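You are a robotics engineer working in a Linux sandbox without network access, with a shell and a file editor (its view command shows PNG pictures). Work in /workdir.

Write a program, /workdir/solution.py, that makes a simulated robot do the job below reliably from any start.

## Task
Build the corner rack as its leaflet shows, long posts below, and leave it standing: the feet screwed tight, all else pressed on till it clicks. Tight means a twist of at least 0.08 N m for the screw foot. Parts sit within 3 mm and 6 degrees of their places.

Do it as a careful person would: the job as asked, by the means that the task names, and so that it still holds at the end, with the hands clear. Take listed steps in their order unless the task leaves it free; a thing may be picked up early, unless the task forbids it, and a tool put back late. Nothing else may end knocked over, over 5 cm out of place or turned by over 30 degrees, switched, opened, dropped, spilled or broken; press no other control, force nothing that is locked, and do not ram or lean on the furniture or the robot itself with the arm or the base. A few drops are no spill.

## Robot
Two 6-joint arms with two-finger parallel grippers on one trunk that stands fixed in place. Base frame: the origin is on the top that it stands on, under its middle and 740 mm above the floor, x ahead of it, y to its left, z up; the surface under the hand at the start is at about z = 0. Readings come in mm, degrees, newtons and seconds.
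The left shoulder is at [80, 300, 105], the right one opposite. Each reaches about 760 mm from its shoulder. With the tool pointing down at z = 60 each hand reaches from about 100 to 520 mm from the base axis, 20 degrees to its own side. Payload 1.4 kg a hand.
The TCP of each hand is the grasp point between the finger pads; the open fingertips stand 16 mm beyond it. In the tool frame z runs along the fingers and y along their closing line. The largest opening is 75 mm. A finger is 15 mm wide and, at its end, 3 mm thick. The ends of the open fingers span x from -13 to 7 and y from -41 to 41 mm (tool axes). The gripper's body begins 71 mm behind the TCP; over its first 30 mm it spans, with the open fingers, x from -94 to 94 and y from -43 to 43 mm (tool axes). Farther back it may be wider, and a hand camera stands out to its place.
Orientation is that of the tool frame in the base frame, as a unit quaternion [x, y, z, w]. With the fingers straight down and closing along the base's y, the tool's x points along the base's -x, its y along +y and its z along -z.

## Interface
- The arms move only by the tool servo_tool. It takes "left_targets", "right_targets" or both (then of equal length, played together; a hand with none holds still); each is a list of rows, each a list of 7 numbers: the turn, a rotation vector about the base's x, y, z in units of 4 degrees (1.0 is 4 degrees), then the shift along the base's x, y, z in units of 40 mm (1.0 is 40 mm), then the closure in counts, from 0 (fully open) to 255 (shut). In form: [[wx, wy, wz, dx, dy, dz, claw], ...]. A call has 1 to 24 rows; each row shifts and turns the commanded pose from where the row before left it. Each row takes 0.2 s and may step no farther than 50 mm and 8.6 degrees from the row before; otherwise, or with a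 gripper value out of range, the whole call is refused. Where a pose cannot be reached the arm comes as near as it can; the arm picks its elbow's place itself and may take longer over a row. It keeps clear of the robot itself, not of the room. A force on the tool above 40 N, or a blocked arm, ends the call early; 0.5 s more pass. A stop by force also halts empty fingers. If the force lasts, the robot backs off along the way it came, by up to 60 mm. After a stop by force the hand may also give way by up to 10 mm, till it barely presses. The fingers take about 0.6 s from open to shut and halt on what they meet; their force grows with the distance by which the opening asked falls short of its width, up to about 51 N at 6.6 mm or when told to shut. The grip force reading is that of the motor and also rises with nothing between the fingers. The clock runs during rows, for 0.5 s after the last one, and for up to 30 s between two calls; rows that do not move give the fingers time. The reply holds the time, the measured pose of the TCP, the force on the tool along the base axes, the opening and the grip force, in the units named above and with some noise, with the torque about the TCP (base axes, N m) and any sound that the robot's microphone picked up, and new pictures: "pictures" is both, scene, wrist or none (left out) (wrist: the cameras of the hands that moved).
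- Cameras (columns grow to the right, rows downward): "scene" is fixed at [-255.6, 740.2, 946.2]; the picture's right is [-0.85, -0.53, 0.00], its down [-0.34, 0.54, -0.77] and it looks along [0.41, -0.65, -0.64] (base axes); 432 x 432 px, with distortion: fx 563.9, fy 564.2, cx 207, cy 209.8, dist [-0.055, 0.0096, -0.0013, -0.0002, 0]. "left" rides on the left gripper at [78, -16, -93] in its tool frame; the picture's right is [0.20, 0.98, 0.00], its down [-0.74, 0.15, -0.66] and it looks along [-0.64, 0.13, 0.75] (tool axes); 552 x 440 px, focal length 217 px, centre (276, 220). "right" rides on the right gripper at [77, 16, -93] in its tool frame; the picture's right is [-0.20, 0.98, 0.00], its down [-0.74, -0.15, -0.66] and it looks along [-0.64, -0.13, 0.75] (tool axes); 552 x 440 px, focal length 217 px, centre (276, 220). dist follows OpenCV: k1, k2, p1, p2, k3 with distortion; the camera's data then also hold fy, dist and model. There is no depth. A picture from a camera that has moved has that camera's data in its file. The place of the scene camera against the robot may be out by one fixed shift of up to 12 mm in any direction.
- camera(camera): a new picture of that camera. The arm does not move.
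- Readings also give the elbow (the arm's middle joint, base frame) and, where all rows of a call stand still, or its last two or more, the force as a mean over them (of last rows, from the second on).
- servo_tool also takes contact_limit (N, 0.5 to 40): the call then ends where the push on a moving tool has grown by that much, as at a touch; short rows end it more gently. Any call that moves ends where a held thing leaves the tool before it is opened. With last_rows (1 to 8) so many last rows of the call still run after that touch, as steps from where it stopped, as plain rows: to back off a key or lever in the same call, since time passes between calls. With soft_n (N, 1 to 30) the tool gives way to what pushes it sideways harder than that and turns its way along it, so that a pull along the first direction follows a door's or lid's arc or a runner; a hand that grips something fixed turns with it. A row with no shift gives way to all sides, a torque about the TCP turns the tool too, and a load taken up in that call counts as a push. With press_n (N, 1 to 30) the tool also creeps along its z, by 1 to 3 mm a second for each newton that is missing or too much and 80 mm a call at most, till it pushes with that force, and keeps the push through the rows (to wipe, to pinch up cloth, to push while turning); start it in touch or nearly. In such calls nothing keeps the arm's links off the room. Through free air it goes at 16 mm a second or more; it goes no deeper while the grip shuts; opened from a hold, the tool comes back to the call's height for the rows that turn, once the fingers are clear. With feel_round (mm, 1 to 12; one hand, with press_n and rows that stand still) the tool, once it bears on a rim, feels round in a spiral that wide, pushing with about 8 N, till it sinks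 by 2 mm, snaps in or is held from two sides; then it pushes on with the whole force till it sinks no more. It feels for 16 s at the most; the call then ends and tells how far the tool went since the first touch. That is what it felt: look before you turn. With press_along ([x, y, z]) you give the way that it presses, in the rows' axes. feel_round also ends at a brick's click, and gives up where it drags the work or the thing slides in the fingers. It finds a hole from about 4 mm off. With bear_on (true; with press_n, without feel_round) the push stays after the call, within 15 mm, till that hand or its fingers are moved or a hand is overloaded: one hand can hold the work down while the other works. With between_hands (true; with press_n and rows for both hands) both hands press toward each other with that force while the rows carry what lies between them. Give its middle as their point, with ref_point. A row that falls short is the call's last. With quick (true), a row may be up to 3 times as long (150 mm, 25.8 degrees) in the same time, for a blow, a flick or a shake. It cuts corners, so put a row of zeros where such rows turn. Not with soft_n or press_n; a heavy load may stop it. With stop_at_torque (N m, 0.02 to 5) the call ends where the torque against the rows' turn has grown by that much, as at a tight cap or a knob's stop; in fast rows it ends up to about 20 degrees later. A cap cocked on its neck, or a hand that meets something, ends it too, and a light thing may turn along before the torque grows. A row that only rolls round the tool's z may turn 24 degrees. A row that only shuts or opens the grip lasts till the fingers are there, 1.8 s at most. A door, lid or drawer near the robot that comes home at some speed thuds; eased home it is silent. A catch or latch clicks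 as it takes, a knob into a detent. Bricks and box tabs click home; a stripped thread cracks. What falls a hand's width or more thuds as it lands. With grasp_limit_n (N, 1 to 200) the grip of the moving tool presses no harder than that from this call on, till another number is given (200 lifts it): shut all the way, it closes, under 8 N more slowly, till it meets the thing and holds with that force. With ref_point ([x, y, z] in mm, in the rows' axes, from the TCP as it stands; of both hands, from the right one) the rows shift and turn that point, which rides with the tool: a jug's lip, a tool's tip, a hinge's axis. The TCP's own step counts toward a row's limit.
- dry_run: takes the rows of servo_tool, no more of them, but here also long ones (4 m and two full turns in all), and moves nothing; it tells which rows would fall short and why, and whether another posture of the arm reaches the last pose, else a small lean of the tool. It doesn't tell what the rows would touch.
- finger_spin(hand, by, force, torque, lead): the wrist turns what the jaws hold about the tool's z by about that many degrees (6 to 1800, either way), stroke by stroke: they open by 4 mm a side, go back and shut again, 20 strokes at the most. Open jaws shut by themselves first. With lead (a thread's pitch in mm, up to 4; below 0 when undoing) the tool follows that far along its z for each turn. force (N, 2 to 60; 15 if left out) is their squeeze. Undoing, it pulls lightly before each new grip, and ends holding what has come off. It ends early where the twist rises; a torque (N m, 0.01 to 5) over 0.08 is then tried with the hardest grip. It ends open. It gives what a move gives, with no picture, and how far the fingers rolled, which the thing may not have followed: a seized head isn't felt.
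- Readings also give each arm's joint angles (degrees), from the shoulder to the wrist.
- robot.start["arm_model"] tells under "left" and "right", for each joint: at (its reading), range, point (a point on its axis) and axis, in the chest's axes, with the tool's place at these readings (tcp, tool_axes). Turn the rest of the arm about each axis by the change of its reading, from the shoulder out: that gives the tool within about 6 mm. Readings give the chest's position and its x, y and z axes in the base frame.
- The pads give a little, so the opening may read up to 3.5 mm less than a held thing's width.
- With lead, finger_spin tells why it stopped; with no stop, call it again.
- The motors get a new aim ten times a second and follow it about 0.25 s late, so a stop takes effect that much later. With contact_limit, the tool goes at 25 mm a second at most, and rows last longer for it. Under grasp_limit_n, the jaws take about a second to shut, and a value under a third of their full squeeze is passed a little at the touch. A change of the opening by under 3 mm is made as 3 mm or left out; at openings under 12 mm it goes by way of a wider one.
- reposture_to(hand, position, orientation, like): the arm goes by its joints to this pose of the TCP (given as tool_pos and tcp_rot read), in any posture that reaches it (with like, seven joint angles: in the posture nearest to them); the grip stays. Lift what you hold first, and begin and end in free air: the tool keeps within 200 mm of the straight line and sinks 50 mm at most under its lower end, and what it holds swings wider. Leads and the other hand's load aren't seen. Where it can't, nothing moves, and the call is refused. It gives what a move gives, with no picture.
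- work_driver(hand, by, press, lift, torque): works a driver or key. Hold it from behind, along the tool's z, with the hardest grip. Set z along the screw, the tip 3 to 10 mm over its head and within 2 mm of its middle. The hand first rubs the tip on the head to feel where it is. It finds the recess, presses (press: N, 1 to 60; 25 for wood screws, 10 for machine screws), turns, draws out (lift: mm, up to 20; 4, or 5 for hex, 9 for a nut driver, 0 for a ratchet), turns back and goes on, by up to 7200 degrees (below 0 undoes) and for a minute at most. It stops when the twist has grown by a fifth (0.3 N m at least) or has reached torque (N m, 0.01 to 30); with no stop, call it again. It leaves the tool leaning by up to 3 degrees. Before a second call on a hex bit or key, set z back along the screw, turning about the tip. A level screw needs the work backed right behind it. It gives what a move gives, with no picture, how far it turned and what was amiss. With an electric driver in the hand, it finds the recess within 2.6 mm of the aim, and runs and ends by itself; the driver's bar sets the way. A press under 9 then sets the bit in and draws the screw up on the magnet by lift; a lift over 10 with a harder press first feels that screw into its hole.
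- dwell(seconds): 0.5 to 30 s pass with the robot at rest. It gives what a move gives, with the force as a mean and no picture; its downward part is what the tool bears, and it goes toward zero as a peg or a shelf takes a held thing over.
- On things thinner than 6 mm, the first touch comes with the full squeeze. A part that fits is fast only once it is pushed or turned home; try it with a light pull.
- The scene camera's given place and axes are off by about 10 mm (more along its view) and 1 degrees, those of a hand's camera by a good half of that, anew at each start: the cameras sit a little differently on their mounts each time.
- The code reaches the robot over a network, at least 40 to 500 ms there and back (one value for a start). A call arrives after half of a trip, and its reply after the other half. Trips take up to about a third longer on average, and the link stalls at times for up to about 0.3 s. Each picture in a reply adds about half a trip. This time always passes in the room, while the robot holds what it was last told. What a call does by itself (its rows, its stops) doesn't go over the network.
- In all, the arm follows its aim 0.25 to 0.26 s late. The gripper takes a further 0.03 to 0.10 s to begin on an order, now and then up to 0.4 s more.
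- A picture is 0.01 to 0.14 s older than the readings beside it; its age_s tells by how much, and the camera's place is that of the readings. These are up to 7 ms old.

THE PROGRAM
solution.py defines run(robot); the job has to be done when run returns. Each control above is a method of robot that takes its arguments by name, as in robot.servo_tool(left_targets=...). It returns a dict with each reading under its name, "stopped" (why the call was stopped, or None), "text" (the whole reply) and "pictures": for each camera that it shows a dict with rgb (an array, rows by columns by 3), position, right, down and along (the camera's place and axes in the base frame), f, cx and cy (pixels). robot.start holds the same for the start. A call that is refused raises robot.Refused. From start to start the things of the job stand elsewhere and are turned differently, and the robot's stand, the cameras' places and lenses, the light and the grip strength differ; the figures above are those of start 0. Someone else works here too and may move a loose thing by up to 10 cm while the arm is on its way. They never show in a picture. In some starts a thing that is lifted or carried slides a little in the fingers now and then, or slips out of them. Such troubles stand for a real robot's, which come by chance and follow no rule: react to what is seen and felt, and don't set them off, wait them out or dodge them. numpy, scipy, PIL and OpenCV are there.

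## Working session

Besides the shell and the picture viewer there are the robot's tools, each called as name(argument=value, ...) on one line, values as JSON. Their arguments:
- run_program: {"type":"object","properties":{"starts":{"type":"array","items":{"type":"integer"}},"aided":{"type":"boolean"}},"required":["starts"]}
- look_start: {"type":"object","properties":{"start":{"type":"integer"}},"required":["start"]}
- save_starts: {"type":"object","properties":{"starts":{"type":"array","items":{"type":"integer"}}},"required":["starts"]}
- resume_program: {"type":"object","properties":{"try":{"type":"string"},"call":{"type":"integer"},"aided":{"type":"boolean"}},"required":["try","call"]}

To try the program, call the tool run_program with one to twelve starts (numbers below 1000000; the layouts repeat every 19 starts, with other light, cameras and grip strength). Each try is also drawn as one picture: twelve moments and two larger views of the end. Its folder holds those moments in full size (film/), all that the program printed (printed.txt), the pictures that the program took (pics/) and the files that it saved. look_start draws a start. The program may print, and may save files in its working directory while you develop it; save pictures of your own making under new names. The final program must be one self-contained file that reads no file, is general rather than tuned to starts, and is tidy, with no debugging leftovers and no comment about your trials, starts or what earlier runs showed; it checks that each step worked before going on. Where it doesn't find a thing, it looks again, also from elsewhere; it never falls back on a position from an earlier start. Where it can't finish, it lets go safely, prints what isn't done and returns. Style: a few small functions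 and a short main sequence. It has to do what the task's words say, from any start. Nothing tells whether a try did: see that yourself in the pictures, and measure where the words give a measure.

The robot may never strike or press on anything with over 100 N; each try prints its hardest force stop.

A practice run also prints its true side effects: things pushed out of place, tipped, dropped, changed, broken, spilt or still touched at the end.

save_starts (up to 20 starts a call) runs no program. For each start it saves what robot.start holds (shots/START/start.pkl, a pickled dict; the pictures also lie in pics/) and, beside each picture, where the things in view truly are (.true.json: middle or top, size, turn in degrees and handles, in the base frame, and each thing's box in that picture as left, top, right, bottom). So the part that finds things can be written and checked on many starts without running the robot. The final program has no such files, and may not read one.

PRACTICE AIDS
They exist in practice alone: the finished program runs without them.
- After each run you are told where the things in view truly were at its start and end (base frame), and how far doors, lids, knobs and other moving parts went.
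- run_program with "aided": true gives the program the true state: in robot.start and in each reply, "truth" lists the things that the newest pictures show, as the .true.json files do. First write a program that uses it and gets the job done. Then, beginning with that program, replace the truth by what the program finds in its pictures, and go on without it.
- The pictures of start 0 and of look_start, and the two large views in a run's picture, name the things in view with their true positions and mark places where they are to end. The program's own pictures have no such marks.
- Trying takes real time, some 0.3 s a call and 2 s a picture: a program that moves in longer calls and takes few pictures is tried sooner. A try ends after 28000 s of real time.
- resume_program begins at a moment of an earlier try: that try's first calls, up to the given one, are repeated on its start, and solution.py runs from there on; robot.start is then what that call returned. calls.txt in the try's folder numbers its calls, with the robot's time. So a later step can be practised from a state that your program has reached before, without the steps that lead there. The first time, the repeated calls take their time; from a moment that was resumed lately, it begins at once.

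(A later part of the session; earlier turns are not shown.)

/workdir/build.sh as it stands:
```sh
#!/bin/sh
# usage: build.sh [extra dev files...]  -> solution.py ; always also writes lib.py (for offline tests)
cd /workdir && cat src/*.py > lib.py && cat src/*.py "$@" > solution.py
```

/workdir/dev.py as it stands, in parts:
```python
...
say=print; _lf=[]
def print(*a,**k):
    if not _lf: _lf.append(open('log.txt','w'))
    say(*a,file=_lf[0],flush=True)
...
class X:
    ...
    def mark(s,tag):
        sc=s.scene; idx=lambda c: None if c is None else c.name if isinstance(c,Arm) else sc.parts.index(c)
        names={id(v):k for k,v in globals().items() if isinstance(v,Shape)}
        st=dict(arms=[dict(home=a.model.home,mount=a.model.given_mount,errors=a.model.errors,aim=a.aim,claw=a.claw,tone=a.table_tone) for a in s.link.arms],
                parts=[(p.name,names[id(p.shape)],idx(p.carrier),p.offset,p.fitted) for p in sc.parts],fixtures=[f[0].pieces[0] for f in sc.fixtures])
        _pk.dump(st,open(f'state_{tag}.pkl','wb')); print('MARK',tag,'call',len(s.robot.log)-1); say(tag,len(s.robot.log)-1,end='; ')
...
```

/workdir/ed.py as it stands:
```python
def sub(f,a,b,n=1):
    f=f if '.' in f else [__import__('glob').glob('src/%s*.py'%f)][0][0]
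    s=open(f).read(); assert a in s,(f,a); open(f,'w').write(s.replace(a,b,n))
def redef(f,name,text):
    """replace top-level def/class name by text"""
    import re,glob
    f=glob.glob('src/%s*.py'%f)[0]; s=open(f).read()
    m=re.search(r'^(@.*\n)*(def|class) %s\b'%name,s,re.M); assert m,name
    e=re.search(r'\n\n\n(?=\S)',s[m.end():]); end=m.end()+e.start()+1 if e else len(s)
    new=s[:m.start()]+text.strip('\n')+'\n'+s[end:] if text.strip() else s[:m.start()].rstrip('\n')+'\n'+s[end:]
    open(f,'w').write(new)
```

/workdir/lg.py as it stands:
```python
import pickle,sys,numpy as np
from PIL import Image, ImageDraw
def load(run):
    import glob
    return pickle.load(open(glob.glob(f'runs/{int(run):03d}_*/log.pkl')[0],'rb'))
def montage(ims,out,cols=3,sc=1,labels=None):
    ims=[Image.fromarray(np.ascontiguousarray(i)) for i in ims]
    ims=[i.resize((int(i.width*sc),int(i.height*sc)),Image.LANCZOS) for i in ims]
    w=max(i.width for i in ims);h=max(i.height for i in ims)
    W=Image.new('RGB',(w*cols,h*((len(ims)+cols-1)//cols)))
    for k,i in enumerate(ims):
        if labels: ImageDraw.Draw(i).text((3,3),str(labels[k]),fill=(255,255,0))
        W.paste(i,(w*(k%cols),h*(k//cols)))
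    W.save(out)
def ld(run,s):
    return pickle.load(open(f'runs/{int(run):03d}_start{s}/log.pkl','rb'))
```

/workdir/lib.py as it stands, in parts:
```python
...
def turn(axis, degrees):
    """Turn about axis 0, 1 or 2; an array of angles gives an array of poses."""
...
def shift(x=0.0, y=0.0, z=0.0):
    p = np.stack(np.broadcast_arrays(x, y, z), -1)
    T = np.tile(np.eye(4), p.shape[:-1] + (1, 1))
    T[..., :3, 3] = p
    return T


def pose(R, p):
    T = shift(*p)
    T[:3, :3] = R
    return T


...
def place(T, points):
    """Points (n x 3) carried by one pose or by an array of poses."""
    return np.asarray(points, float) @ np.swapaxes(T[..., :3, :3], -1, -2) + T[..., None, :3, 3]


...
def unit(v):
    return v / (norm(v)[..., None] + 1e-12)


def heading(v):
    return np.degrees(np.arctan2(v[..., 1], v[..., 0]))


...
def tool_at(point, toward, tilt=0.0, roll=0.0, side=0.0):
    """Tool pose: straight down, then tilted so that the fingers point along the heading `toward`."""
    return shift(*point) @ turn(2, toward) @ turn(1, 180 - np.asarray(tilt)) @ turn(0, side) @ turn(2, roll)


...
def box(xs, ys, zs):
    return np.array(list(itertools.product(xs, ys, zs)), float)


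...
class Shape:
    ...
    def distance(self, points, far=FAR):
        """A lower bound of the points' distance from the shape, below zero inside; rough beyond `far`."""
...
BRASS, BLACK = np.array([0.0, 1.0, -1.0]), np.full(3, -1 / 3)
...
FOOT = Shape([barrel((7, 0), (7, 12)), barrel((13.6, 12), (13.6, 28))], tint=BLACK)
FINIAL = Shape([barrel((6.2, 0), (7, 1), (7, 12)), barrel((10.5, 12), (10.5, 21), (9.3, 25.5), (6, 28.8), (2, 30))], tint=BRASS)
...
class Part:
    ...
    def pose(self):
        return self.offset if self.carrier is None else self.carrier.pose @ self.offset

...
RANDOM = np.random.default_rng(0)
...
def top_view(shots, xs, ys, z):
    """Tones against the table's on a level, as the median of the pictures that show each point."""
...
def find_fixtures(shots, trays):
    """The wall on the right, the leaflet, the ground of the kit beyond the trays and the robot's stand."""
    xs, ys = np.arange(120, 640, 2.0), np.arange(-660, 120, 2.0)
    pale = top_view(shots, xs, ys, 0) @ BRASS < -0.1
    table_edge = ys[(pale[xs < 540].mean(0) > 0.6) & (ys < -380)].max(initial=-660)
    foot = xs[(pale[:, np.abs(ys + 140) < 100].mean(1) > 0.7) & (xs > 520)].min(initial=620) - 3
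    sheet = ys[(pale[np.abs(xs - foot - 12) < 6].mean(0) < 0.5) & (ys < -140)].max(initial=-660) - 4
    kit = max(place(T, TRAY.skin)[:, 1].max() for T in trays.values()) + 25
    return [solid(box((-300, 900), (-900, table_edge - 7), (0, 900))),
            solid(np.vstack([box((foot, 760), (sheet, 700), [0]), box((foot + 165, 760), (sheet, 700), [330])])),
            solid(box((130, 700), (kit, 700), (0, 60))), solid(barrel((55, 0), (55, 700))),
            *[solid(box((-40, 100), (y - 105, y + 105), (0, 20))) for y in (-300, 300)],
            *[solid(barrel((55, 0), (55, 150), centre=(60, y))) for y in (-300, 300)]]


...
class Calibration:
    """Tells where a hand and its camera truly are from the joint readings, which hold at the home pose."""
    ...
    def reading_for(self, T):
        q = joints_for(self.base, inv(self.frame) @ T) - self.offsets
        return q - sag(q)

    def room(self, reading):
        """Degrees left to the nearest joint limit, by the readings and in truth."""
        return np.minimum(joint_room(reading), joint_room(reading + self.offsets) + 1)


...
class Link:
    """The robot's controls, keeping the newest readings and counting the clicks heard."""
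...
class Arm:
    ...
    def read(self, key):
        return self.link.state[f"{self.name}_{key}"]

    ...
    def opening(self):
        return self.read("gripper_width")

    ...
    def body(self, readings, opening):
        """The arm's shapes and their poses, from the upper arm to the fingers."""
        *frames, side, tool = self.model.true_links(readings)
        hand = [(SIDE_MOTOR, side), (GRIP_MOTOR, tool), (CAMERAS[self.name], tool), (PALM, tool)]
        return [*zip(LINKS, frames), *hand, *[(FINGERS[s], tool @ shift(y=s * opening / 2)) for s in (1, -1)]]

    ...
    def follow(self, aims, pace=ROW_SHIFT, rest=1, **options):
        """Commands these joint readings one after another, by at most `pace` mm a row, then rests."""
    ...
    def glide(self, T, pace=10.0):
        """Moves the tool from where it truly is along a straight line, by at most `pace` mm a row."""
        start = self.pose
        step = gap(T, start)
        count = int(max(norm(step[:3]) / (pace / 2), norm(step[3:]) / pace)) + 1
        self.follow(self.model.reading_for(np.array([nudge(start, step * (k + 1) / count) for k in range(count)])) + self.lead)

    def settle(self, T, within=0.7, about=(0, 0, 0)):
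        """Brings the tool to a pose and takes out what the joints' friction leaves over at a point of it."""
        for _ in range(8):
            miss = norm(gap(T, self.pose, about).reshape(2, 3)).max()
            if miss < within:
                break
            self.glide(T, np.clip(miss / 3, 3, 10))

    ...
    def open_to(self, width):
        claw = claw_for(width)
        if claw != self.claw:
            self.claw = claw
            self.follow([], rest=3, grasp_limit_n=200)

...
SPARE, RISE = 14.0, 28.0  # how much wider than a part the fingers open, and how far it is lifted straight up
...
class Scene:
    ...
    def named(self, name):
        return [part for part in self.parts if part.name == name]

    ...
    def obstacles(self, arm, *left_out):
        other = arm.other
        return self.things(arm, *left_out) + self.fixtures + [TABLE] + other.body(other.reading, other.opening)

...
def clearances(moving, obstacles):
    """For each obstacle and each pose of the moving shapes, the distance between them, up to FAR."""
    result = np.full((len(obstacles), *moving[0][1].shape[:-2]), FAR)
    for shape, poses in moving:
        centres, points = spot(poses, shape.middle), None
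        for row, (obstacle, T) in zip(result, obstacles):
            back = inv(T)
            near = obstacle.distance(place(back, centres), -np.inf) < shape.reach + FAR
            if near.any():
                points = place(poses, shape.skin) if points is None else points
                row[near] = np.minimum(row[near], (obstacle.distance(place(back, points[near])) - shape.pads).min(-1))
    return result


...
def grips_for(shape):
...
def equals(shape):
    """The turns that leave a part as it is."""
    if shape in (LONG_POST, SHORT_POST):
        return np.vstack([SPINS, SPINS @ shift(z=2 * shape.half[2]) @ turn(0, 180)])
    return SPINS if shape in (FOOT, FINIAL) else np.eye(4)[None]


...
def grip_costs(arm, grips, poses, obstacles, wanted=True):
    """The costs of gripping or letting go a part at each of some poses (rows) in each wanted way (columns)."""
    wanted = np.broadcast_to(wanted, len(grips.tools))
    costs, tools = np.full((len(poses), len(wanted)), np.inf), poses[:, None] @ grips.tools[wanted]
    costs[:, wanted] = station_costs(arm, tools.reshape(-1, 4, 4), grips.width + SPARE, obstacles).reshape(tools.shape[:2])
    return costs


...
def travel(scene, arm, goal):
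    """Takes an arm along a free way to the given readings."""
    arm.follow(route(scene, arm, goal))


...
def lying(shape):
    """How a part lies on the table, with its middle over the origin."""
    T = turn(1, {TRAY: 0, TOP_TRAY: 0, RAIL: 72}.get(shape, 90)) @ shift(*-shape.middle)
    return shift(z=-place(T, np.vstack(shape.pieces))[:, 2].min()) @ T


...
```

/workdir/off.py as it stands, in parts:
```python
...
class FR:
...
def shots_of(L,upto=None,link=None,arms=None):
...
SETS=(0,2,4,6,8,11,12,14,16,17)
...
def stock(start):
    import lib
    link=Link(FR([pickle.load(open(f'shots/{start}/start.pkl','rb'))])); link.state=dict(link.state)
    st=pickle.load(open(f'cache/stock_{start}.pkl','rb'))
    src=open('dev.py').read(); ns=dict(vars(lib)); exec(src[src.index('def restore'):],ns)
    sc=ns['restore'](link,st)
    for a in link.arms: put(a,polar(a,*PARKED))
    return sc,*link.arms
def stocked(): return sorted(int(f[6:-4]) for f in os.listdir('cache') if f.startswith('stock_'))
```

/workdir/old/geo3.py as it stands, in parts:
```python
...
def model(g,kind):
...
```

```bash
cd /workdir; cut -c1-250 runs/027_start6/log.txt | head -70
```

```text
== (60.6, 0, 2.7) right 1.8514433082178385 16.0
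      down -2.0 [-0.4 -0.2  0.2  0.1  0.1  1.1] [2.3, 2.1, 5.0]
   push 8 [-0.6 -0.2  0.2  1.4 -1.7  0.2] [-1.9, 1.4, 7.0] lag 1.8 g264,-59,31/136/0 p264,-59,142/136/0
   push 12 [-0.8  0.   0.2  1.2 -2.5 -0.8] [0.3, 1.1, 9.6] lag 2.9 g264,-59,31/136/0 p264,-59,142/136/0
   push 16 [-1.   0.2  0.2  1.1 -3.4 -1.3] [0.3, 2.1, 15.7] lag 3.8 g264,-59,31/136/0 p264,-59,142/136/0
   # 29 {'heard': 'snap'}
   push 20 [-1.2  0.1  0.3 -0.4 -3.6 -2.8] [1.1, 1.0, 19.3] lag 4.3 g264,-59,31/136/0 p264,-60,141/136/0
g264,-59,31/136/0 p264,-59,141/136/0
== (25, 0, 2.7) left 2.484060743873588 24.0
      down -4.0 [-0.6 -0.   0.   0.8 -0.6  0.2] [1.2, -1.2, 2.6]
   push 8 [ 0.2  0.2 -0.1  0.5  0.  -1.9] [-0.5, 1.0, 6.5] lag 2.6 g264,-59,31/136/0 p264,-60,141/136/0
   push 12 [ 0.5  0.  -0.   0.5  0.6 -3.1] [-0.6, -0.1, 11.6] lag 3.5 g264,-59,31/136/0 p264,-59,141/136/0
   push 16 [ 0.4 -0.2  0.1  0.4  1.3 -4.2] [0.0, -1.1, 16.7] lag 4.8 g264,-59,31/136/0 p264,-59,141/136/0
   push 20 [ 1.   0.2 -0.1 -1.2  1.8 -5.4] [-0.5, 1.2, 18.7] lag 5.8 g264,-59,31/136/0 p264,-59,141/136/0
   push 24 [ 1.5  0.3  0.2 -1.1  3.7 -8.3] [-1.0, -0.1, 24.1] lag 6.9 g264,-59,31/136/0 p264,-59,141/136/0
   push 28 [  1.7   0.2   0.1  -1.1   3.8 -12.9] [-1.9, 1.8, 26.7] lag 7.9 g264,-59,31/136/0 p264,-59,141/136/0
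   push 32 [  1.5   0.2   0.2  -1.1   4.2 -14. ] [-0.3, 0.1, 33.5] lag 9.2 g264,-59,31/136/0 p264,-59,141/136/0
g264,-59,31/136/0 p264,-59,141/136/0
== (86, 68, 2.7) right 2.58635310508493 16.0
      down -4.0 [ 0.3 -0.   0.1 -0.2  0.  -0.1] [1.4, 1.9, 4.0]
   push 8 [-0.1 -0.2  0.1  1.  -1.2 -1. ] [-1.4, -2.4, 5.0] lag 2.1 g264,-59,31/136/0 p264,-59,141/136/0
   push 12 [-0.2 -0.2  0.2  0.8 -1.4 -1.5] [-0.8, 0.0, 9.5] lag 3.0 g264,-59,31/136/0 p264,-59,141/136/0
   push 16 [-0.6 -0.2  0.2  1.1 -2.  -2.5] [-0.8, -0.6, 13.8] lag 3.8 g264,-59,31/136/0 p264,-59,141/136/0
   push 20 [-0.6 -0.5  0.2  0.9 -2.3 -3. ] [-0.9, 0.1, 19.3] lag 5.0 g264,-59,31/136/0 p264,-59,141/136/0
   push 24 [-1.1 -0.3  0.2  0.4 -3.9 -5.4] [-1.1, 0.7, 22.2] lag 5.9 g264,-60,31/136/0 p264,-59,141/136/0
   push 28 [-1.5 -0.2  0.3  0.5 -4.1 -8.9] [-1.1, 0.4, 26.4] lag 6.5 g264,-60,31/136/0 p264,-59,141/136/0
   push 32 [-1.2 -0.5  0.2  0.6 -4.3 -9.6] [0.3, 0.9, 32.3] lag 7.8 g265,-60,31/136/0 p264,-59,141/136/0
g265,-60,31/136/0 p265,-60,141/136/0
== (86, -68, 2.7) right 2.5977617431234865 16.0
      down -4.0 [ 0.4 -0.4 -0.1 -0.3  0.6 -0.1] [1.1, 1.0, 3.2]
   push 8 [ 0.1  0.4  0.3 -0.5 -0.3 -1.3] [-1.1, -0.9, 4.9] lag 1.9 g265,-60,31/136/0 p265,-60,141/136/0
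   push 12 [ 0.2  0.4  0.4 -0.8 -0.2 -1.9] [-0.2, 0.8, 11.1] lag 3.0 g265,-60,31/136/0 p265,-60,141/136/0
   push 16 [ 0.2  0.5  0.4 -1.1 -0.3 -2.4] [0.7, 0.4, 15.7] lag 3.9 g265,-60,31/136/0 p265,-60,141/136/0
   push 20 [ 0.2  0.5  0.4 -1.3 -0.7 -2.7] [-0.4, 0.3, 20.6] lag 5.0 g265,-60,31/136/0 p265,-60,141/136/0
   push 24 [-0.2  0.9  0.6 -3.1 -1.2 -4.7] [0.3, 0.1, 21.4] lag 5.8 g264,-60,31/136/0 p265,-60,141/136/0
   push 28 [-0.6  1.5  0.6 -3.4 -1.6 -8.5] [1.3, 1.1, 26.8] lag 6.2 g264,-60,31/136/0 p265,-61,141/136/0
   push 32 [-0.   1.1  0.5 -3.4 -2.2 -9.4] [1.5, 0.3, 32.4] lag 8.0 g264,-60,31/136/0 p265,-61,141/136/0
g264,-61,31/136/0 p264,-61,141/136/0
MARK pink2 call 147
```

```bash
cd /workdir
./build.sh; cat > t4.py <<'E'
from off import *
for st in stocked():
    sc,L,R=stock(st); out=[]
    for p in sc.named('finial')+sc.named('guard rail'):
        g=grips_for(p.shape); c=[grip_costs(a,g,p.pose@equals(p.shape),sc.obstacles(a,p)) for a in (L,R)]
        out.append('%s %d,%d,%d h%d: %d|%d %.1f'%(p.name[0],*p.middle,heading(p.pose[:3,2]),np.isfinite(c[0]).sum(),np.isfinite(c[1]).sum(),min(c[0].min(),c[1].min())))
    print(st,'wall %d'%sc.fixtures[0][0].pieces[0][:,1].max(),'  '.join(out))
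E
python3 t4.py
```

```text
0 wall -507 f 217,-393,10 h84: 0|0 inf  f 198,-199,10 h170: 0|8 0.8  f 548,-391,10 h-40: 0|0 inf  g 451,-481,5 h87: 0|0 inf
1 wall -571 f 453,-354,10 h-23: 0|0 inf  f 545,-461,10 h114: 0|0 inf  f 148,-430,10 h-51: 0|0 inf  g 451,-183,4 h-24: 0|5 1.6
2 wall -459 f 215,-210,10 h-100: 0|2 2.6  f 244,-46,10 h-57: 2|8 1.0  f 321,-438,10 h77: 0|0 inf  g 515,-361,14 h125: 0|1 5.6
3 wall -559 f 197,-414,10 h-123: 0|5 1.6  f 494,-221,10 h-99: 0|7 1.3  f 302,-524,10 h127: 0|0 inf  g 488,-410,27 h-168: 0|0 inf
4 wall -459 f 207,-211,10 h-18: 0|3 2.1  f 326,-366,24 h121: 0|0 inf  f 276,-421,10 h-17: 0|0 inf  g 493,-99,4 h164: 1|7 1.8
6 wall -459 f 512,-93,10 h10: 0|0 inf  f 386,-420,10 h-6: 0|0 inf  f 173,-231,10 h156: 0|5 1.3  g 509,-376,3 h-47: 0|0 inf
8 wall -459 f 555,-378,10 h160: 0|1 3.4  f 233,-82,10 h96: 6|4 0.8  f 400,-397,10 h-144: 0|0 inf  g 459,-292,23 h-167: 0|0 inf
11 wall -459 f 299,-204,10 h-164: 0|4 3.6  f 209,-336,10 h171: 0|0 inf  f 210,-289,10 h150: 0|3 2.0  g 203,-137,3 h-18: 4|10 1.4
12 wall -459 f 381,-419,10 h41: 0|0 inf  f 185,-73,10 h116: 4|4 0.9  f 192,-171,10 h151: 2|10 0.9  g 275,-108,3 h-179: 4|10 1.5
14 wall -575 f 384,-301,10 h-75: 0|3 1.8  f 468,-183,10 h-22: 0|1 1.3  f 283,-538,10 h-14: 0|0 inf  g 402,-420,24 h-164: 0|1 2.6
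16 wall -459 f 562,-337,10 h-115: 0|0 inf  f 210,-296,10 h59: 0|1 4.4  f 259,-54,10 h118: 4|7 0.9  g 421,-390,15 h-81: 0|0 inf
17 wall -559 f 543,-492,10 h86: 0|0 inf  f 187,-209,10 h-120: 0|1 2.5  f 342,-535,10 h-101: 0|0 inf  g 434,-401,28 h-169: 0|1 2.0
```

```bash
cd /workdir
cat > t5.py <<'E'
from off import *
import sys
def rough_grips(part,count=5000,spare=6):
    tools=tool_at((0,0,0),RANDOM.uniform(0,360,count),50*RANDOM.uniform(0,1,count)**0.7,RANDOM.uniform(0,360,count))
    pieces=[place(part.pose,p) for p in part.shape.pieces]; corners=np.vstack(pieces)
    if part.shape in (FOOT,FINIAL):
        across=tools[:,:3,1]@corners.T
        ends=corners[np.stack([across.argmin(1),across.argmax(1)],1)]
    else:
        rods=np.array([p.reshape(2,-1,3).mean(1) for p in pieces])[RANDOM.integers(len(pieces),size=count)]
        along=rods[:,1]-rods[:,0]; centre=rods[:,0]+along*RANDOM.uniform(0.15,0.85,(count,1))
        y=unit(np.cross(tools[:,:3,2],along)); y*=np.sign((y*tools[:,:3,1]).sum(1))[:,None]
        tools[:,:3,1],tools[:,:3,0]=y,np.cross(y,tools[:,:3,2])
        ends=centre[:,None]+y[:,None]*[[-3.2],[3.2]]
    skew,width,deep=np.abs(np.einsum('ni,nij->jn',ends[:,1]-ends[:,0],tools[:,:3,:3]))
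    tools[:,:3,3]=ends.mean(1); tools=tools@shift(RANDOM.uniform(-1,1,count)*np.maximum(4-skew/2,0)+1,0,deep/2-17)
    lowest=tools[:,2,3]+17*tools[:,2,2]+np.minimum(-8*tools[:,2,0],6*tools[:,2,0])-np.abs(tools[:,2,1])*((width+spare)/2+3)
    bite=np.minimum((lowest-corners[:,2].min()-0.5)/-tools[:,2,2],6)
    ok=(bite>1.5)&(skew<10)&(np.hypot(skew,deep)<0.5*width)
    return (tools@shift(z=bite))[ok],(3/bite+np.hypot(skew,deep)/width*2)[ok],width[ok]+spare
def costs(arm,tools,opening,obst):
    c=np.zeros(len(tools))
    for share,before,after in ((1,0,0),(.3,0,18),(.3,0,36),(.3,RISE,0)):
        p=np.flatnonzero(np.isfinite(c)); q=arm.model.reading_for(shift(z=before)@tools[p]@shift(z=-after)); room=arm.model.room(q)
        c[p]+=np.where(room>2.5,2*share/np.maximum(room,1),np.inf); ok=room>2.5
        if ok.any():
            cl=clearances(arm.body(q[ok],opening[p][ok])[1:],obst); c[p[ok]]+=share*np.where(cl>.2,6/(np.abs(cl)+2)-6/27,np.inf).sum(0)
    return c
if __name__=='__main__':
  for st in stocked():
    sc,L,R=stock(st); out=[]; t0=time.time()
    sc.parts=[p for p in sc.parts if 'post' not in p.name and p.name!='foot' and 'tray' not in p.name]
    for p in sc.named('finial')+sc.named('guard rail'):
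        T,s,o=rough_grips(p); c=costs(R,T,o,sc.obstacles(R,p))+s
        out.append('%s %d,%d,%d h%d: %d %.1f'%(p.name[0],*p.middle,heading(p.pose[:3,2]),np.isfinite(c).sum(),c.min()))
    print(st,'wall %d'%sc.fixtures[0][0].pieces[0][:,1].max(),' | '.join(out),'%.0fs'%(time.time()-t0))
E
python3 t5.py
```

```text
0 wall -507 f 217,-393,10 h84: 9 4.9 | f 198,-199,10 h170: 941 1.5 | f 548,-391,10 h-40: 32 4.8 | g 451,-481,5 h87: 4 4.7 2s
1 wall -571 f 453,-354,10 h-23: 181 2.4 | f 545,-461,10 h114: 71 3.1 | f 148,-430,10 h-51: 60 3.6 | g 451,-183,4 h-24: 1028 1.0 1s
2 wall -459 f 215,-210,10 h-100: 539 1.8 | f 244,-46,10 h-57: 927 1.5 | f 321,-438,10 h77: 0 inf | g 515,-361,14 h125: 151 1.1 2s
3 wall -559 f 197,-414,10 h-123: 448 2.4 | f 494,-221,10 h-99: 546 1.8 | f 302,-524,10 h127: 0 inf | g 488,-410,27 h-168: 1408 0.6 2s
4 wall -459 f 207,-211,10 h-18: 704 2.0 | f 326,-366,24 h121: 0 inf | f 276,-421,10 h-17: 0 inf | g 493,-99,4 h164: 823 1.0 2s
6 wall -459 f 512,-93,10 h10: 291 2.3 | f 386,-420,10 h-6: 0 inf | f 173,-231,10 h156: 563 1.7 | g 509,-376,3 h-47: 86 1.9 1s
8 wall -459 f 555,-378,10 h160: 28 2.8 | f 233,-82,10 h96: 925 1.5 | f 400,-397,10 h-144: 0 inf | g 459,-292,23 h-167: 1442 0.7 2s
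11 wall -459 f 299,-204,10 h-164: 739 1.7 | f 209,-336,10 h171: 374 2.1 | f 210,-289,10 h150: 538 2.3 | g 203,-137,3 h-18: 1452 1.0 3s
12 wall -459 f 381,-419,10 h41: 9 4.7 | f 185,-73,10 h116: 875 1.5 | f 192,-171,10 h151: 842 1.6 | g 275,-108,3 h-179: 1443 1.0 3s
14 wall -575 f 384,-301,10 h-75: 694 2.1 | f 468,-183,10 h-22: 590 1.7 | f 283,-538,10 h-14: 5 5.5 | g 402,-420,24 h-164: 1465 0.7 2s
16 wall -459 f 562,-337,10 h-115: 3 5.1 | f 210,-296,10 h59: 192 3.5 | f 259,-54,10 h118: 956 1.4 | g 421,-390,15 h-81: 89 2.4 1s
17 wall -559 f 543,-492,10 h86: 34 3.0 | f 187,-209,10 h-120: 859 1.5 | f 342,-535,10 h-101: 0 inf | g 434,-401,28 h-169: 1649 0.6 2s
```

```bash
cd /workdir; cat > x7.py <<'E'
def experiment(robot):
    x=X(robot); sc,L,R=x.scene,x.L,x.R; x.mark('stock')
    wall=sc.fixtures[0][0].pieces[0][:,1].max()
    T=lambda y: tool_at((250,y,170),-80,65)
    R.open_to(0); travel(sc,R,R.model.reading_for(T(wall+50))); R.settle(T(wall+40))
    lead=R.lead; out=[]
    for d in range(36,-8,-4):
        R.follow([R.model.reading_for(T(wall+d))+lead],2); y=place(R.pose,box((-8,6),(-3,3),[17]))[:,1].min(); out.append('%.0f/%.0f'%(y,R.read('ft_force')[1]))
        if R.pose[1,3]>wall+d+7: break
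    say('wall',wall,' '.join(out[-6:])); R.glide(T(wall+50))
E
./build.sh dev.py x7.py
```

```text
(no output)
```

run_program(starts=[5,7,9,10,13,15,18], aided=true)

```text
start 5: the program ran to its end; ended at 133 s after 78 calls; force stops 0; side effects: none; picture: runs/028_start5/film.png
truly, at the start (base frame, mm): grey corner tray middle [389.0, -182.0, 15.0], turned 107.0 degrees; screw foot middle [270.0, -354.0, 23.0], turned -90.0 degrees; screw foot middle [270.0, -410.0, 23.0], turned -90.0 degrees; screw foot middle [270.0, -466.0, 23.0], turned -90.0 degrees; long post middle [438.0, -354.0, 59.0], turned -90.0 degrees; long post middle [438.0, -410.0, 59.0], turned -90.0 degrees; long post middle [438.0, -466.0, 59.0], turned -90.0 degrees; pink corner tray middle [220.0, 80.0, 15.0], turned -117.0 degrees; short post middle [382.0, -354.0, 43.0], turned -90.0 degrees; short post middle [382.0, -410.0, 43.0], turned -90.0 degrees; short post middle [382.0, -466.0, 43.0], turned -90.0 degrees; white corner tray middle [462.0, 100.0, 15.0], turned -87.0 degrees; post finial middle [245.0, -151.0, 11.0], turned 58.0 degrees; post finial middle [209.0, -403.0, 11.0], turned -89.0 degrees; post finial middle [241.0, -509.0, 11.0], turned -5.0 degrees; guard rail middle [489.0, -410.0, 30.0], turned -90.0 degrees
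truly, at the end (base frame, mm): grey corner tray middle [389.0, -182.0, 15.0], turned 107.0 degrees; screw foot middle [270.0, -354.0, 23.0], turned -90.0 degrees; screw foot middle [270.0, -410.0, 23.0], turned -90.0 degrees; screw foot middle [270.0, -466.0, 23.0], turned -90.0 degrees; long post middle [438.0, -354.0, 59.0], turned -90.0 degrees; long post middle [438.0, -410.0, 59.0], turned -90.0 degrees; long post middle [438.0, -466.0, 59.0], turned -90.0 degrees; pink corner tray middle [220.0, 80.0, 15.0], turned -117.0 degrees; short post middle [382.0, -354.0, 43.0], turned -90.0 degrees; short post middle [382.0, -410.0, 43.0], turned -90.0 degrees; short post middle [382.0, -466.0, 43.0], turned -90.0 degrees; white corner tray middle [462.0, 100.0, 15.0], turned -87.0 degrees; post finial middle [245.0, -151.0, 11.0], turned 58.0 degrees; post finial middle [209.0, -403.0, 11.0], turned -89.0 degrees; post finial middle [241.0, -509.0, 11.0], turned -5.0 degrees; guard rail middle [489.0, -410.0, 30.0], turned -90.0 degrees
stock 62; wall -559.0 -541/0 -545/1 -549/2 -553/2 -554/6 -554/11
calls 79 real 199

start 7: the program ran to its end; ended at 124 s after 74 calls; force stops 0; side effects: none; picture: runs/028_start7/film.png
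truly, at the start (base frame, mm): grey corner tray middle [341.0, -205.0, 15.0], turned 89.0 degrees; screw foot middle [275.0, -367.0, 23.0], turned -96.0 degrees; screw foot middle [269.0, -423.0, 23.0], turned -96.0 degrees; screw foot middle [263.0, -478.0, 23.0], turned -96.0 degrees; long post middle [442.0, -385.0, 59.0], turned -96.0 degrees; long post middle [436.0, -441.0, 59.0], turned -96.0 degrees; long post middle [430.0, -496.0, 59.0], turned -96.0 degrees; pink corner tray middle [207.0, 41.0, 15.0], turned 34.0 degrees; short post middle [387.0, -379.0, 43.0], turned -96.0 degrees; short post middle [381.0, -435.0, 43.0], turned -96.0 degrees; short post middle [374.0, -490.0, 43.0], turned -96.0 degrees; white corner tray middle [456.0, 66.0, 15.0], turned -85.0 degrees; post finial middle [182.0, -249.0, 11.0], turned -162.0 degrees; post finial middle [493.0, -125.0, 11.0], turned -136.0 degrees; post finial middle [503.0, -239.0, 11.0], turned 156.0 degrees; guard rail middle [487.0, -447.0, 30.0], turned -96.0 degrees
truly, at the end (base frame, mm): grey corner tray middle [341.0, -205.0, 15.0], turned 89.0 degrees; screw foot middle [275.0, -367.0, 23.0], turned -96.0 degrees; screw foot middle [269.0, -423.0, 23.0], turned -96.0 degrees; screw foot middle [263.0, -478.0, 23.0], turned -96.0 degrees; long post middle [442.0, -385.0, 59.0], turned -96.0 degrees; long post middle [436.0, -441.0, 59.0], turned -96.0 degrees; long post middle [430.0, -496.0, 59.0], turned -96.0 degrees; pink corner tray middle [207.0, 41.0, 15.0], turned 34.0 degrees; short post middle [387.0, -379.0, 43.0], turned -96.0 degrees; short post middle [381.0, -435.0, 43.0], turned -96.0 degrees; short post middle [374.0, -490.0, 43.0], turned -96.0 degrees; white corner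 tray middle [456.0, 66.0, 15.0], turned -85.0 degrees; post finial middle [182.0, -249.0, 11.0], turned -162.0 degrees; post finial middle [493.0, -125.0, 11.0], turned -136.0 degrees; post finial middle [503.0, -239.0, 11.0], turned 156.0 degrees; guard rail middle [487.0, -447.0, 30.0], turned -96.0 degrees
stock 62; wall -565.0 -546/0 -550/0 -553/4 -553/9
calls 75 real 200

start 9: the program ran to its end; ended at 126 s after 74 calls; force stops 0; side effects: none; picture: runs/028_start9/film.png
truly, at the start (base frame, mm): grey corner tray middle [304.0, -87.0, 15.0], turned 92.0 degrees; screw foot middle [270.0, -254.0, 23.0], turned -90.0 degrees; screw foot middle [270.0, -310.0, 23.0], turned -90.0 degrees; screw foot middle [270.0, -366.0, 23.0], turned -90.0 degrees; long post middle [438.0, -254.0, 59.0], turned -90.0 degrees; long post middle [438.0, -310.0, 59.0], turned -90.0 degrees; long post middle [438.0, -366.0, 59.0], turned -90.0 degrees; pink corner tray middle [233.0, 147.0, 15.0], turned -98.0 degrees; short post middle [382.0, -254.0, 43.0], turned -90.0 degrees; short post middle [382.0, -310.0, 43.0], turned -90.0 degrees; short post middle [382.0, -366.0, 43.0], turned -90.0 degrees; white corner tray middle [461.0, 165.0, 15.0], turned -89.0 degrees; post finial middle [174.0, -94.0, 11.0], turned -153.0 degrees; post finial middle [230.0, -432.0, 11.0], turned -86.0 degrees; post finial middle [466.0, -207.0, 11.0], turned -89.0 degrees; guard rail middle [489.0, -310.0, 30.0], turned -90.0 degrees
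truly, at the end (base frame, mm): grey corner tray middle [304.0, -87.0, 15.0], turned 92.0 degrees; screw foot middle [270.0, -254.0, 23.0], turned -90.0 degrees; screw foot middle [270.0, -310.0, 23.0], turned -90.0 degrees; screw foot middle [270.0, -366.0, 23.0], turned -90.0 degrees; long post middle [438.0, -254.0, 59.0], turned -90.0 degrees; long post middle [438.0, -310.0, 59.0], turned -90.0 degrees; long post middle [438.0, -366.0, 59.0], turned -90.0 degrees; pink corner tray middle [233.0, 147.0, 15.0], turned -98.0 degrees; short post middle [382.0, -254.0, 43.0], turned -90.0 degrees; short post middle [382.0, -310.0, 43.0], turned -90.0 degrees; short post middle [382.0, -366.0, 43.0], turned -90.0 degrees; white corner tray middle [461.0, 165.0, 15.0], turned -89.0 degrees; post finial middle [174.0, -94.0, 11.0], turned -153.0 degrees; post finial middle [230.0, -432.0, 11.0], turned -86.0 degrees; post finial middle [466.0, -207.0, 11.0], turned -89.0 degrees; guard rail middle [489.0, -310.0, 30.0], turned -90.0 degrees
stock 62; wall -461.0 -444/2 -448/2 -452/1 -454/4 -454/10 -454/12
calls 75 real 199

start 10: the program ran to its end; ended at 133 s after 78 calls; force stops 0; side effects: none; picture: runs/028_start10/film.png
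truly, at the start (base frame, mm): grey corner tray middle [349.0, -62.0, 15.0], turned 90.0 degrees; screw foot middle [248.0, -257.0, 23.0], turned -91.0 degrees; screw foot middle [247.0, -313.0, 23.0], turned -91.0 degrees; screw foot middle [246.0, -369.0, 23.0], turned -91.0 degrees; long post middle [421.0, -261.0, 59.0], turned -88.0 degrees; long post middle [415.0, -315.0, 59.0], turned -91.0 degrees; long post middle [414.0, -371.0, 59.0], turned -91.0 degrees; pink corner tray middle [260.0, 170.0, 15.0], turned -92.0 degrees; short post middle [360.0, -258.0, 43.0], turned -91.0 degrees; short post middle [359.0, -314.0, 43.0], turned -91.0 degrees; short post middle [358.0, -370.0, 43.0], turned -91.0 degrees; white corner tray middle [465.0, 159.0, 15.0], turned -89.0 degrees; post finial middle [226.0, -206.0, 11.0], turned -4.0 degrees; post finial middle [491.0, -125.0, 11.0], turned 89.0 degrees; post finial middle [362.0, -206.0, 11.0], turned 24.0 degrees; guard rail middle [466.0, -316.0, 30.0], turned -91.0 degrees
truly, at the end (base frame, mm): grey corner tray middle [349.0, -62.0, 15.0], turned 90.0 degrees; screw foot middle [248.0, -257.0, 23.0], turned -91.0 degrees; screw foot middle [247.0, -313.0, 23.0], turned -91.0 degrees; screw foot middle [246.0, -369.0, 23.0], turned -91.0 degrees; long post middle [421.0, -261.0, 59.0], turned -88.0 degrees; long post middle [415.0, -315.0, 59.0], turned -91.0 degrees; long post middle [414.0, -371.0, 59.0], turned -91.0 degrees; pink corner tray middle [260.0, 170.0, 15.0], turned -92.0 degrees; short post middle [360.0, -258.0, 43.0], turned -91.0 degrees; short post middle [359.0, -314.0, 43.0], turned -91.0 degrees; short post middle [358.0, -370.0, 43.0], turned -91.0 degrees; white corner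 tray middle [465.0, 159.0, 15.0], turned -89.0 degrees; post finial middle [226.0, -206.0, 11.0], turned -4.0 degrees; post finial middle [491.0, -125.0, 11.0], turned 89.0 degrees; post finial middle [362.0, -206.0, 11.0], turned 24.0 degrees; guard rail middle [466.0, -316.0, 30.0], turned -91.0 degrees
stock 62; wall -459.0 -442/2 -446/1 -450/2 -453/2 -454/6 -454/11
calls 79 real 194

start 13: the program ran to its end; ended at 131 s after 74 calls; force stops 0; side effects: none; picture: runs/028_start13/film.png
truly, at the start (base frame, mm): grey corner tray middle [397.0, -68.0, 15.0], turned 84.0 degrees; screw foot middle [248.0, -224.0, 23.0], turned -96.0 degrees; screw foot middle [242.0, -280.0, 23.0], turned -96.0 degrees; screw foot middle [237.0, -336.0, 23.0], turned -96.0 degrees; long post middle [415.0, -241.0, 59.0], turned -96.0 degrees; long post middle [408.0, -296.0, 59.0], turned -93.0 degrees; long post middle [404.0, -353.0, 59.0], turned -96.0 degrees; pink corner tray middle [173.0, 63.0, 15.0], turned -96.0 degrees; short post middle [359.0, -236.0, 43.0], turned -96.0 degrees; short post middle [354.0, -291.0, 43.0], turned -96.0 degrees; short post middle [348.0, -347.0, 43.0], turned -96.0 degrees; white corner tray middle [469.0, 160.0, 15.0], turned -90.0 degrees; post finial middle [409.0, -416.0, 11.0], turned 107.0 degrees; post finial middle [307.0, -414.0, 11.0], turned 86.0 degrees; post finial middle [190.0, -271.0, 11.0], turned 128.0 degrees; guard rail middle [460.0, -302.0, 30.0], turned -96.0 degrees
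truly, at the end (base frame, mm): grey corner tray middle [397.0, -68.0, 15.0], turned 84.0 degrees; screw foot middle [248.0, -224.0, 23.0], turned -96.0 degrees; screw foot middle [242.0, -280.0, 23.0], turned -96.0 degrees; screw foot middle [237.0, -336.0, 23.0], turned -96.0 degrees; long post middle [415.0, -241.0, 59.0], turned -96.0 degrees; long post middle [409.0, -297.0, 59.0], turned -93.0 degrees; long post middle [404.0, -353.0, 59.0], turned -96.0 degrees; pink corner tray middle [173.0, 63.0, 15.0], turned -96.0 degrees; short post middle [359.0, -236.0, 43.0], turned -96.0 degrees; short post middle [354.0, -291.0, 43.0], turned -96.0 degrees; short post middle [348.0, -347.0, 43.0], turned -96.0 degrees; white corner tray middle [469.0, 160.0, 15.0], turned -90.0 degrees; post finial middle [409.0, -416.0, 11.0], turned 107.0 degrees; post finial middle [307.0, -414.0, 11.0], turned 86.0 degrees; post finial middle [190.0, -271.0, 11.0], turned 128.0 degrees; guard rail middle [460.0, -302.0, 30.0], turned -96.0 degrees
stock 62; wall -477.0 -459/1 -464/2 -467/2 -469/4 -469/8 -469/13
calls 75 real 207

start 15: the program ran to its end; ended at 124 s after 75 calls; force stops 0; side effects: none; picture: runs/028_start15/film.png
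truly, at the start (base frame, mm): grey corner tray middle [333.0, -187.0, 15.0], turned 119.0 degrees; screw foot middle [237.0, -381.0, 23.0], turned -86.0 degrees; screw foot middle [241.0, -437.0, 23.0], turned -86.0 degrees; screw foot middle [246.0, -493.0, 23.0], turned -86.0 degrees; long post middle [404.0, -368.0, 59.0], turned -86.0 degrees; long post middle [409.0, -424.0, 59.0], turned -86.0 degrees; long post middle [413.0, -480.0, 59.0], turned -86.0 degrees; pink corner tray middle [207.0, 65.0, 15.0], turned -177.0 degrees; short post middle [349.0, -373.0, 43.0], turned -86.0 degrees; short post middle [353.0, -428.0, 43.0], turned -86.0 degrees; short post middle [357.0, -484.0, 43.0], turned -86.0 degrees; white corner tray middle [469.0, 60.0, 15.0], turned -90.0 degrees; post finial middle [175.0, -112.0, 11.0], turned 76.0 degrees; post finial middle [171.0, -356.0, 11.0], turned 89.0 degrees; post finial middle [191.0, -536.0, 11.0], turned -130.0 degrees; guard rail middle [460.0, -420.0, 30.0], turned -86.0 degrees
truly, at the end (base frame, mm): grey corner tray middle [333.0, -187.0, 15.0], turned 119.0 degrees; screw foot middle [237.0, -381.0, 23.0], turned -86.0 degrees; screw foot middle [241.0, -437.0, 23.0], turned -86.0 degrees; screw foot middle [246.0, -493.0, 23.0], turned -86.0 degrees; long post middle [404.0, -368.0, 59.0], turned -86.0 degrees; long post middle [409.0, -424.0, 59.0], turned -86.0 degrees; long post middle [413.0, -480.0, 59.0], turned -86.0 degrees; pink corner tray middle [207.0, 65.0, 15.0], turned -177.0 degrees; short post middle [349.0, -373.0, 43.0], turned -86.0 degrees; short post middle [353.0, -428.0, 43.0], turned -86.0 degrees; short post middle [357.0, -484.0, 43.0], turned -86.0 degrees; white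 corner tray middle [469.0, 60.0, 15.0], turned -90.0 degrees; post finial middle [175.0, -112.0, 11.0], turned 76.0 degrees; post finial middle [171.0, -356.0, 11.0], turned 89.0 degrees; post finial middle [191.0, -536.0, 11.0], turned -130.0 degrees; guard rail middle [460.0, -420.0, 30.0], turned -86.0 degrees
stock 62; wall -579.0 -555/22 -556/26
calls 76 real 195

start 18: the program ran to its end; ended at 126 s after 73 calls; force stops 0; side effects: none; picture: runs/028_start18/film.png
truly, at the start (base frame, mm): grey corner tray middle [380.0, -83.0, 15.0], turned 90.0 degrees; screw foot middle [270.0, -254.0, 23.0], turned -90.0 degrees; screw foot middle [270.0, -310.0, 23.0], turned -90.0 degrees; screw foot middle [270.0, -366.0, 23.0], turned -90.0 degrees; long post middle [438.0, -254.0, 59.0], turned -90.0 degrees; long post middle [438.0, -310.0, 59.0], turned -90.0 degrees; long post middle [438.0, -366.0, 59.0], turned -90.0 degrees; pink corner tray middle [172.0, 114.0, 15.0], turned -171.0 degrees; short post middle [382.0, -254.0, 43.0], turned -90.0 degrees; short post middle [382.0, -310.0, 43.0], turned -90.0 degrees; short post middle [382.0, -366.0, 43.0], turned -90.0 degrees; white corner tray middle [469.0, 160.0, 15.0], turned -90.0 degrees; post finial middle [211.0, -350.0, 11.0], turned 107.0 degrees; post finial middle [215.0, -248.0, 11.0], turned 154.0 degrees; post finial middle [464.0, -215.0, 10.0], turned 89.0 degrees; guard rail middle [512.0, -382.0, 4.0], turned 44.0 degrees
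truly, at the end (base frame, mm): grey corner tray middle [380.0, -83.0, 15.0], turned 90.0 degrees; screw foot middle [270.0, -254.0, 23.0], turned -90.0 degrees; screw foot middle [270.0, -310.0, 23.0], turned -90.0 degrees; screw foot middle [270.0, -366.0, 23.0], turned -90.0 degrees; long post middle [438.0, -254.0, 59.0], turned -90.0 degrees; long post middle [438.0, -310.0, 59.0], turned -90.0 degrees; long post middle [438.0, -366.0, 59.0], turned -90.0 degrees; pink corner tray middle [172.0, 114.0, 15.0], turned -171.0 degrees; short post middle [382.0, -254.0, 43.0], turned -90.0 degrees; short post middle [382.0, -310.0, 43.0], turned -90.0 degrees; short post middle [382.0, -366.0, 43.0], turned -90.0 degrees; white corner tray middle [469.0, 160.0, 15.0], turned -90.0 degrees; post finial middle [211.0, -350.0, 11.0], turned 107.0 degrees; post finial middle [215.0, -248.0, 11.0], turned 154.0 degrees; post finial middle [464.0, -215.0, 10.0], turned 89.0 degrees; guard rail middle [512.0, -382.0, 4.0], turned 44.0 degrees
stock 62; wall -459.0 -442/2 -445/2 -450/2 -453/4 -453/7 -454/11
calls 74 real 199
```

```bash
cd /workdir
for s in 5 7 9 10 13 15 18; do cp runs/028_start$s/state_stock.pkl cache/stock_$s.pkl; ls shots/$s/start.pkl; done
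cat > t6.py <<'E'
from off import *
ims=[]
for run,st in ((28,15),(28,7),(28,13),(9,14),(9,2),(9,0)):
    L=ld(run,st); link=Link(FR(L)); d=pickle.load(open(f'cache/stock_{st}.pkl','rb'))
    for a,e in zip(link.arms,d['arms']): a.model=Calibration(a.base,e['home'],e['mount'],e['errors']); a.table_tone=e['tone']
    _,arms,shots=shots_of(L,62,link,link.arms)
    xs,ys=np.arange(60,700,2.),np.arange(-660,-60,2.)
    t=top_view(shots,xs,ys,0)+arms[1].table_tone
    im=np.clip(np.exp(t)-12,0,255).astype('u1'); 
    for c in d['fixtures'][:2]:
        y=c[:,1].max() if c[:,1].max()<0 else c[:,1].min(); im[::6,int((y+660)/2)%300]=(255,0,0)
    im[int((d['fixtures'][1][:,0].min()-60)/2),::6]=(255,0,0)
    ims.append(im[::-1,::-1,::-1])
cv2.imwrite('/tmp/a.png',cv2.resize(np.vstack([np.hstack(ims[:3]),np.hstack(ims[3:])]),None,fx=1.3,fy=1.3))
E
python3 t6.py
```

```text
shots/5/start.pkl
shots/7/start.pkl
shots/9/start.pkl
shots/10/start.pkl
shots/13/start.pkl
shots/15/start.pkl
shots/18/start.pkl
```

View /tmp/a.png

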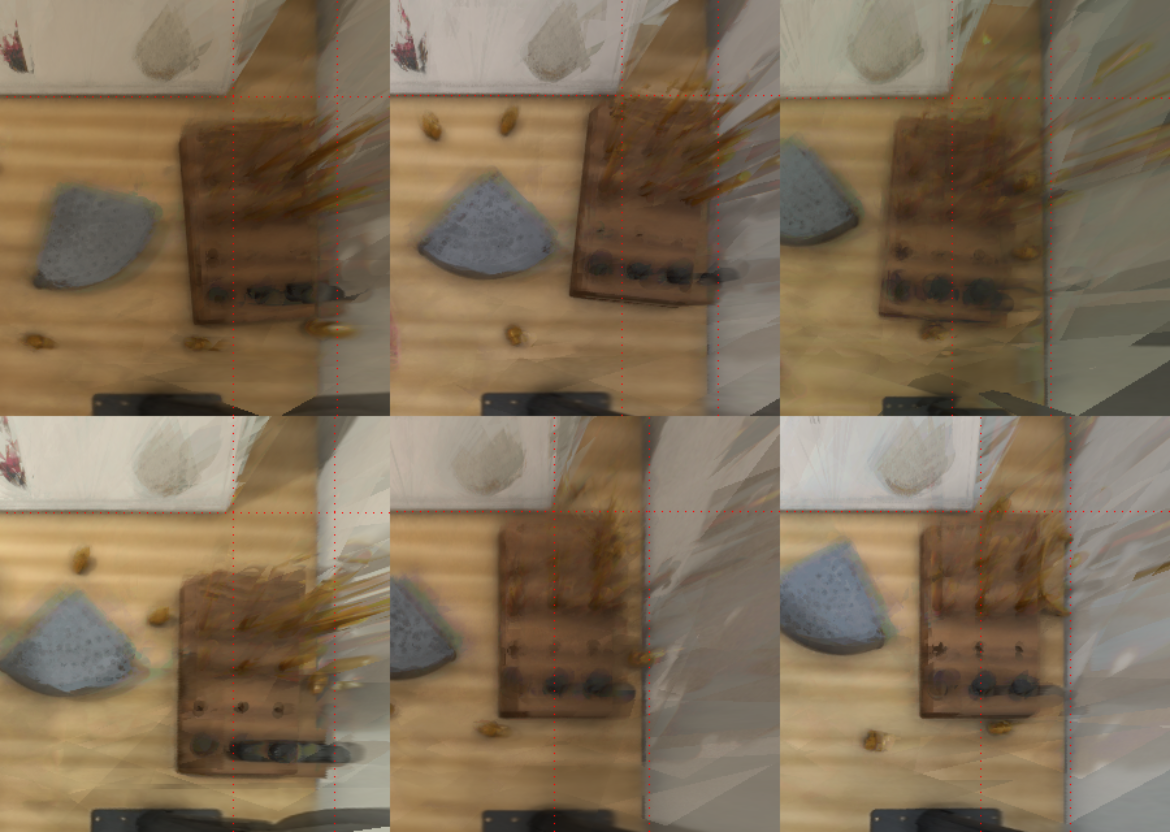

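```bash
cd /workdir; python3 - <<'E'
from ed import *
sub('d_find','''    xs, ys = np.arange(120, 640, 2.0), np.arange(-660, 120, 2.0)
    pale = top_view(shots, xs, ys, 0) @ BRASS < -0.1
    table_edge = ys[(pale[xs < 540].mean(0) > 0.6) & (ys < -380)].max(initial=-660)
''','''    xs, ys = np.arange(80, 640, 2.0), np.arange(-660, 120, 2.0)
    pale = top_view(shots, xs, ys, 0) @ BRASS < -0.1
    table_edge = ys[(pale[xs < 200].mean(0) > 0.5) & (ys < -430)].max(initial=-660)
''')
sub('d_find','table_edge - 7','table_edge - 2')
E
./build.sh; cat > t6.py <<'E'
from off import *
for run,st in [(28,s) for s in (5,7,9,10,13,15,18)]+[(9,s) for s in SETS]:
    L=ld(run,st); link=Link(FR(L)); d=pickle.load(open(f'cache/stock_{st}.pkl','rb'))
    for a,e in zip(link.arms,d['arms']): a.model=Calibration(a.base,e['home'],e['mount'],e['errors']); a.table_tone=e['tone']
    _,arms,shots=shots_of(L,62,link,link.arms)
    f=find_fixtures(shots,{p[0]:p[3] for p in d['parts'] if 'tray' in p[0]}); print(st,f[0][0].pieces[0][:,1].max(),f[1][0].pieces[0].min(0)[:2],end=' | ')
for st in range(19):
    d=pickle.load(open(f'cache/stock_{st}.pkl','rb')); c=d['fixtures'][0]; y=c[:,1].max(); c[c[:,1]==y,1]=-454 if y>-465 else -469 if y>-490 else -504 if y>-530 else -554; pickle.dump(d,open(f'cache/stock_{st}.pkl','wb'))
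E
python3 t6.py
```

```text
5 -554.0 [ 557. -414.] | 7 -552.0 [ 553. -418.] | 9 -454.0 [ 551. -312.] | 10 -452.0 [ 551. -318.] | 13 -472.0 [ 549. -326.] | 15 -556.0 [ 551. -420.] | 18 -454.0 [ 553. -314.] | 0 -502.0 [ 553. -370.] | 2 -454.0 [ 553. -314.] | 4 -454.0 [ 557. -328.] | 6 -452.0 [ 553. -314.] | 8 -454.0 [ 553. -314.] | 11 -452.0 [ 561. -326.] | 12 -452.0 [ 553. -316.] | 14 -552.0 [ 551. -420.] | 16 -452.0 [ 553. -316.] | 17 -552.0 [ 553. -410.] | 
```

```bash
cd /workdir; python3 - <<'E'
from ed import *
sub('g_plan','''                row[near] = np.minimum(row[near], (obstacle.distance(place(back, points[near])) - shape.pads).min(-1))''',
'''                pads = shape.pads if obstacle.reach < 700 else 0  # a wall has no corner to poke between the points
                row[near] = np.minimum(row[near], (obstacle.distance(place(back, points[near])) - pads).min(-1))''')
E
./build.sh; cat > t7.py <<'E'
from t5 import *
sc,L,R=stock(2); f=sc.named('finial')[0]; sc.parts=[p for p in sc.parts if p.name=='block']+[f]
print('block edge',sc.parts[0].pose[1,3]-84)
for d in (17,22,27,32,37,42):
    out=[]
    for h in (0,20,45,70,90,-90,-70,-45):
        f.pose=shift(340,-454+d)@turn(2,h)@lying(FINIAL)
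        T,s,o=rough_grips(f,30000,5); keep=clearances(R.body(np.nan_to_num(R.model.reading_for(T)),o)[5:7],sc.fixtures[:1]).min(0)>0; T,s,o=T[keep],s[keep],o[keep]
        c=costs(R,T,o,sc.obstacles(R,f))+s if len(T) else np.array([np.inf]); out.append('%3d %4.1f'%(np.isfinite(c).sum(),c.min()))
    print(d,' | '.join(out),flush=True)
E
time python3 t7.py
```

```text
block edge -394.3253619348889
17   8  6.6 |   4  6.3 |   0  inf |   0  inf |   0  inf |   0  inf |   0  inf |   0  inf
22  16  6.2 |   7  6.4 |   0  inf |   0  inf |   0  inf |   0  inf |   0  inf |   0  inf
27  30  5.9 |  13  6.5 |   0  inf |   0  inf |   0  inf |   0  inf |   0  inf |   1  8.7
32  13  6.4 |   0  inf |   0  inf |   0  inf |   0  inf |   0  inf |   0  inf |   0  inf
37   0  inf |   1  8.4 |   0  inf |   0  inf |   0  inf |   0  inf |   0  inf |   1  9.2
42   2  5.5 |   0  inf |   1  9.0 |   0  inf |   1  8.0 |   0  inf |   0  inf |   1  8.3
real	0m22.343s
user	0m35.769s
sys	0m2.770s
```

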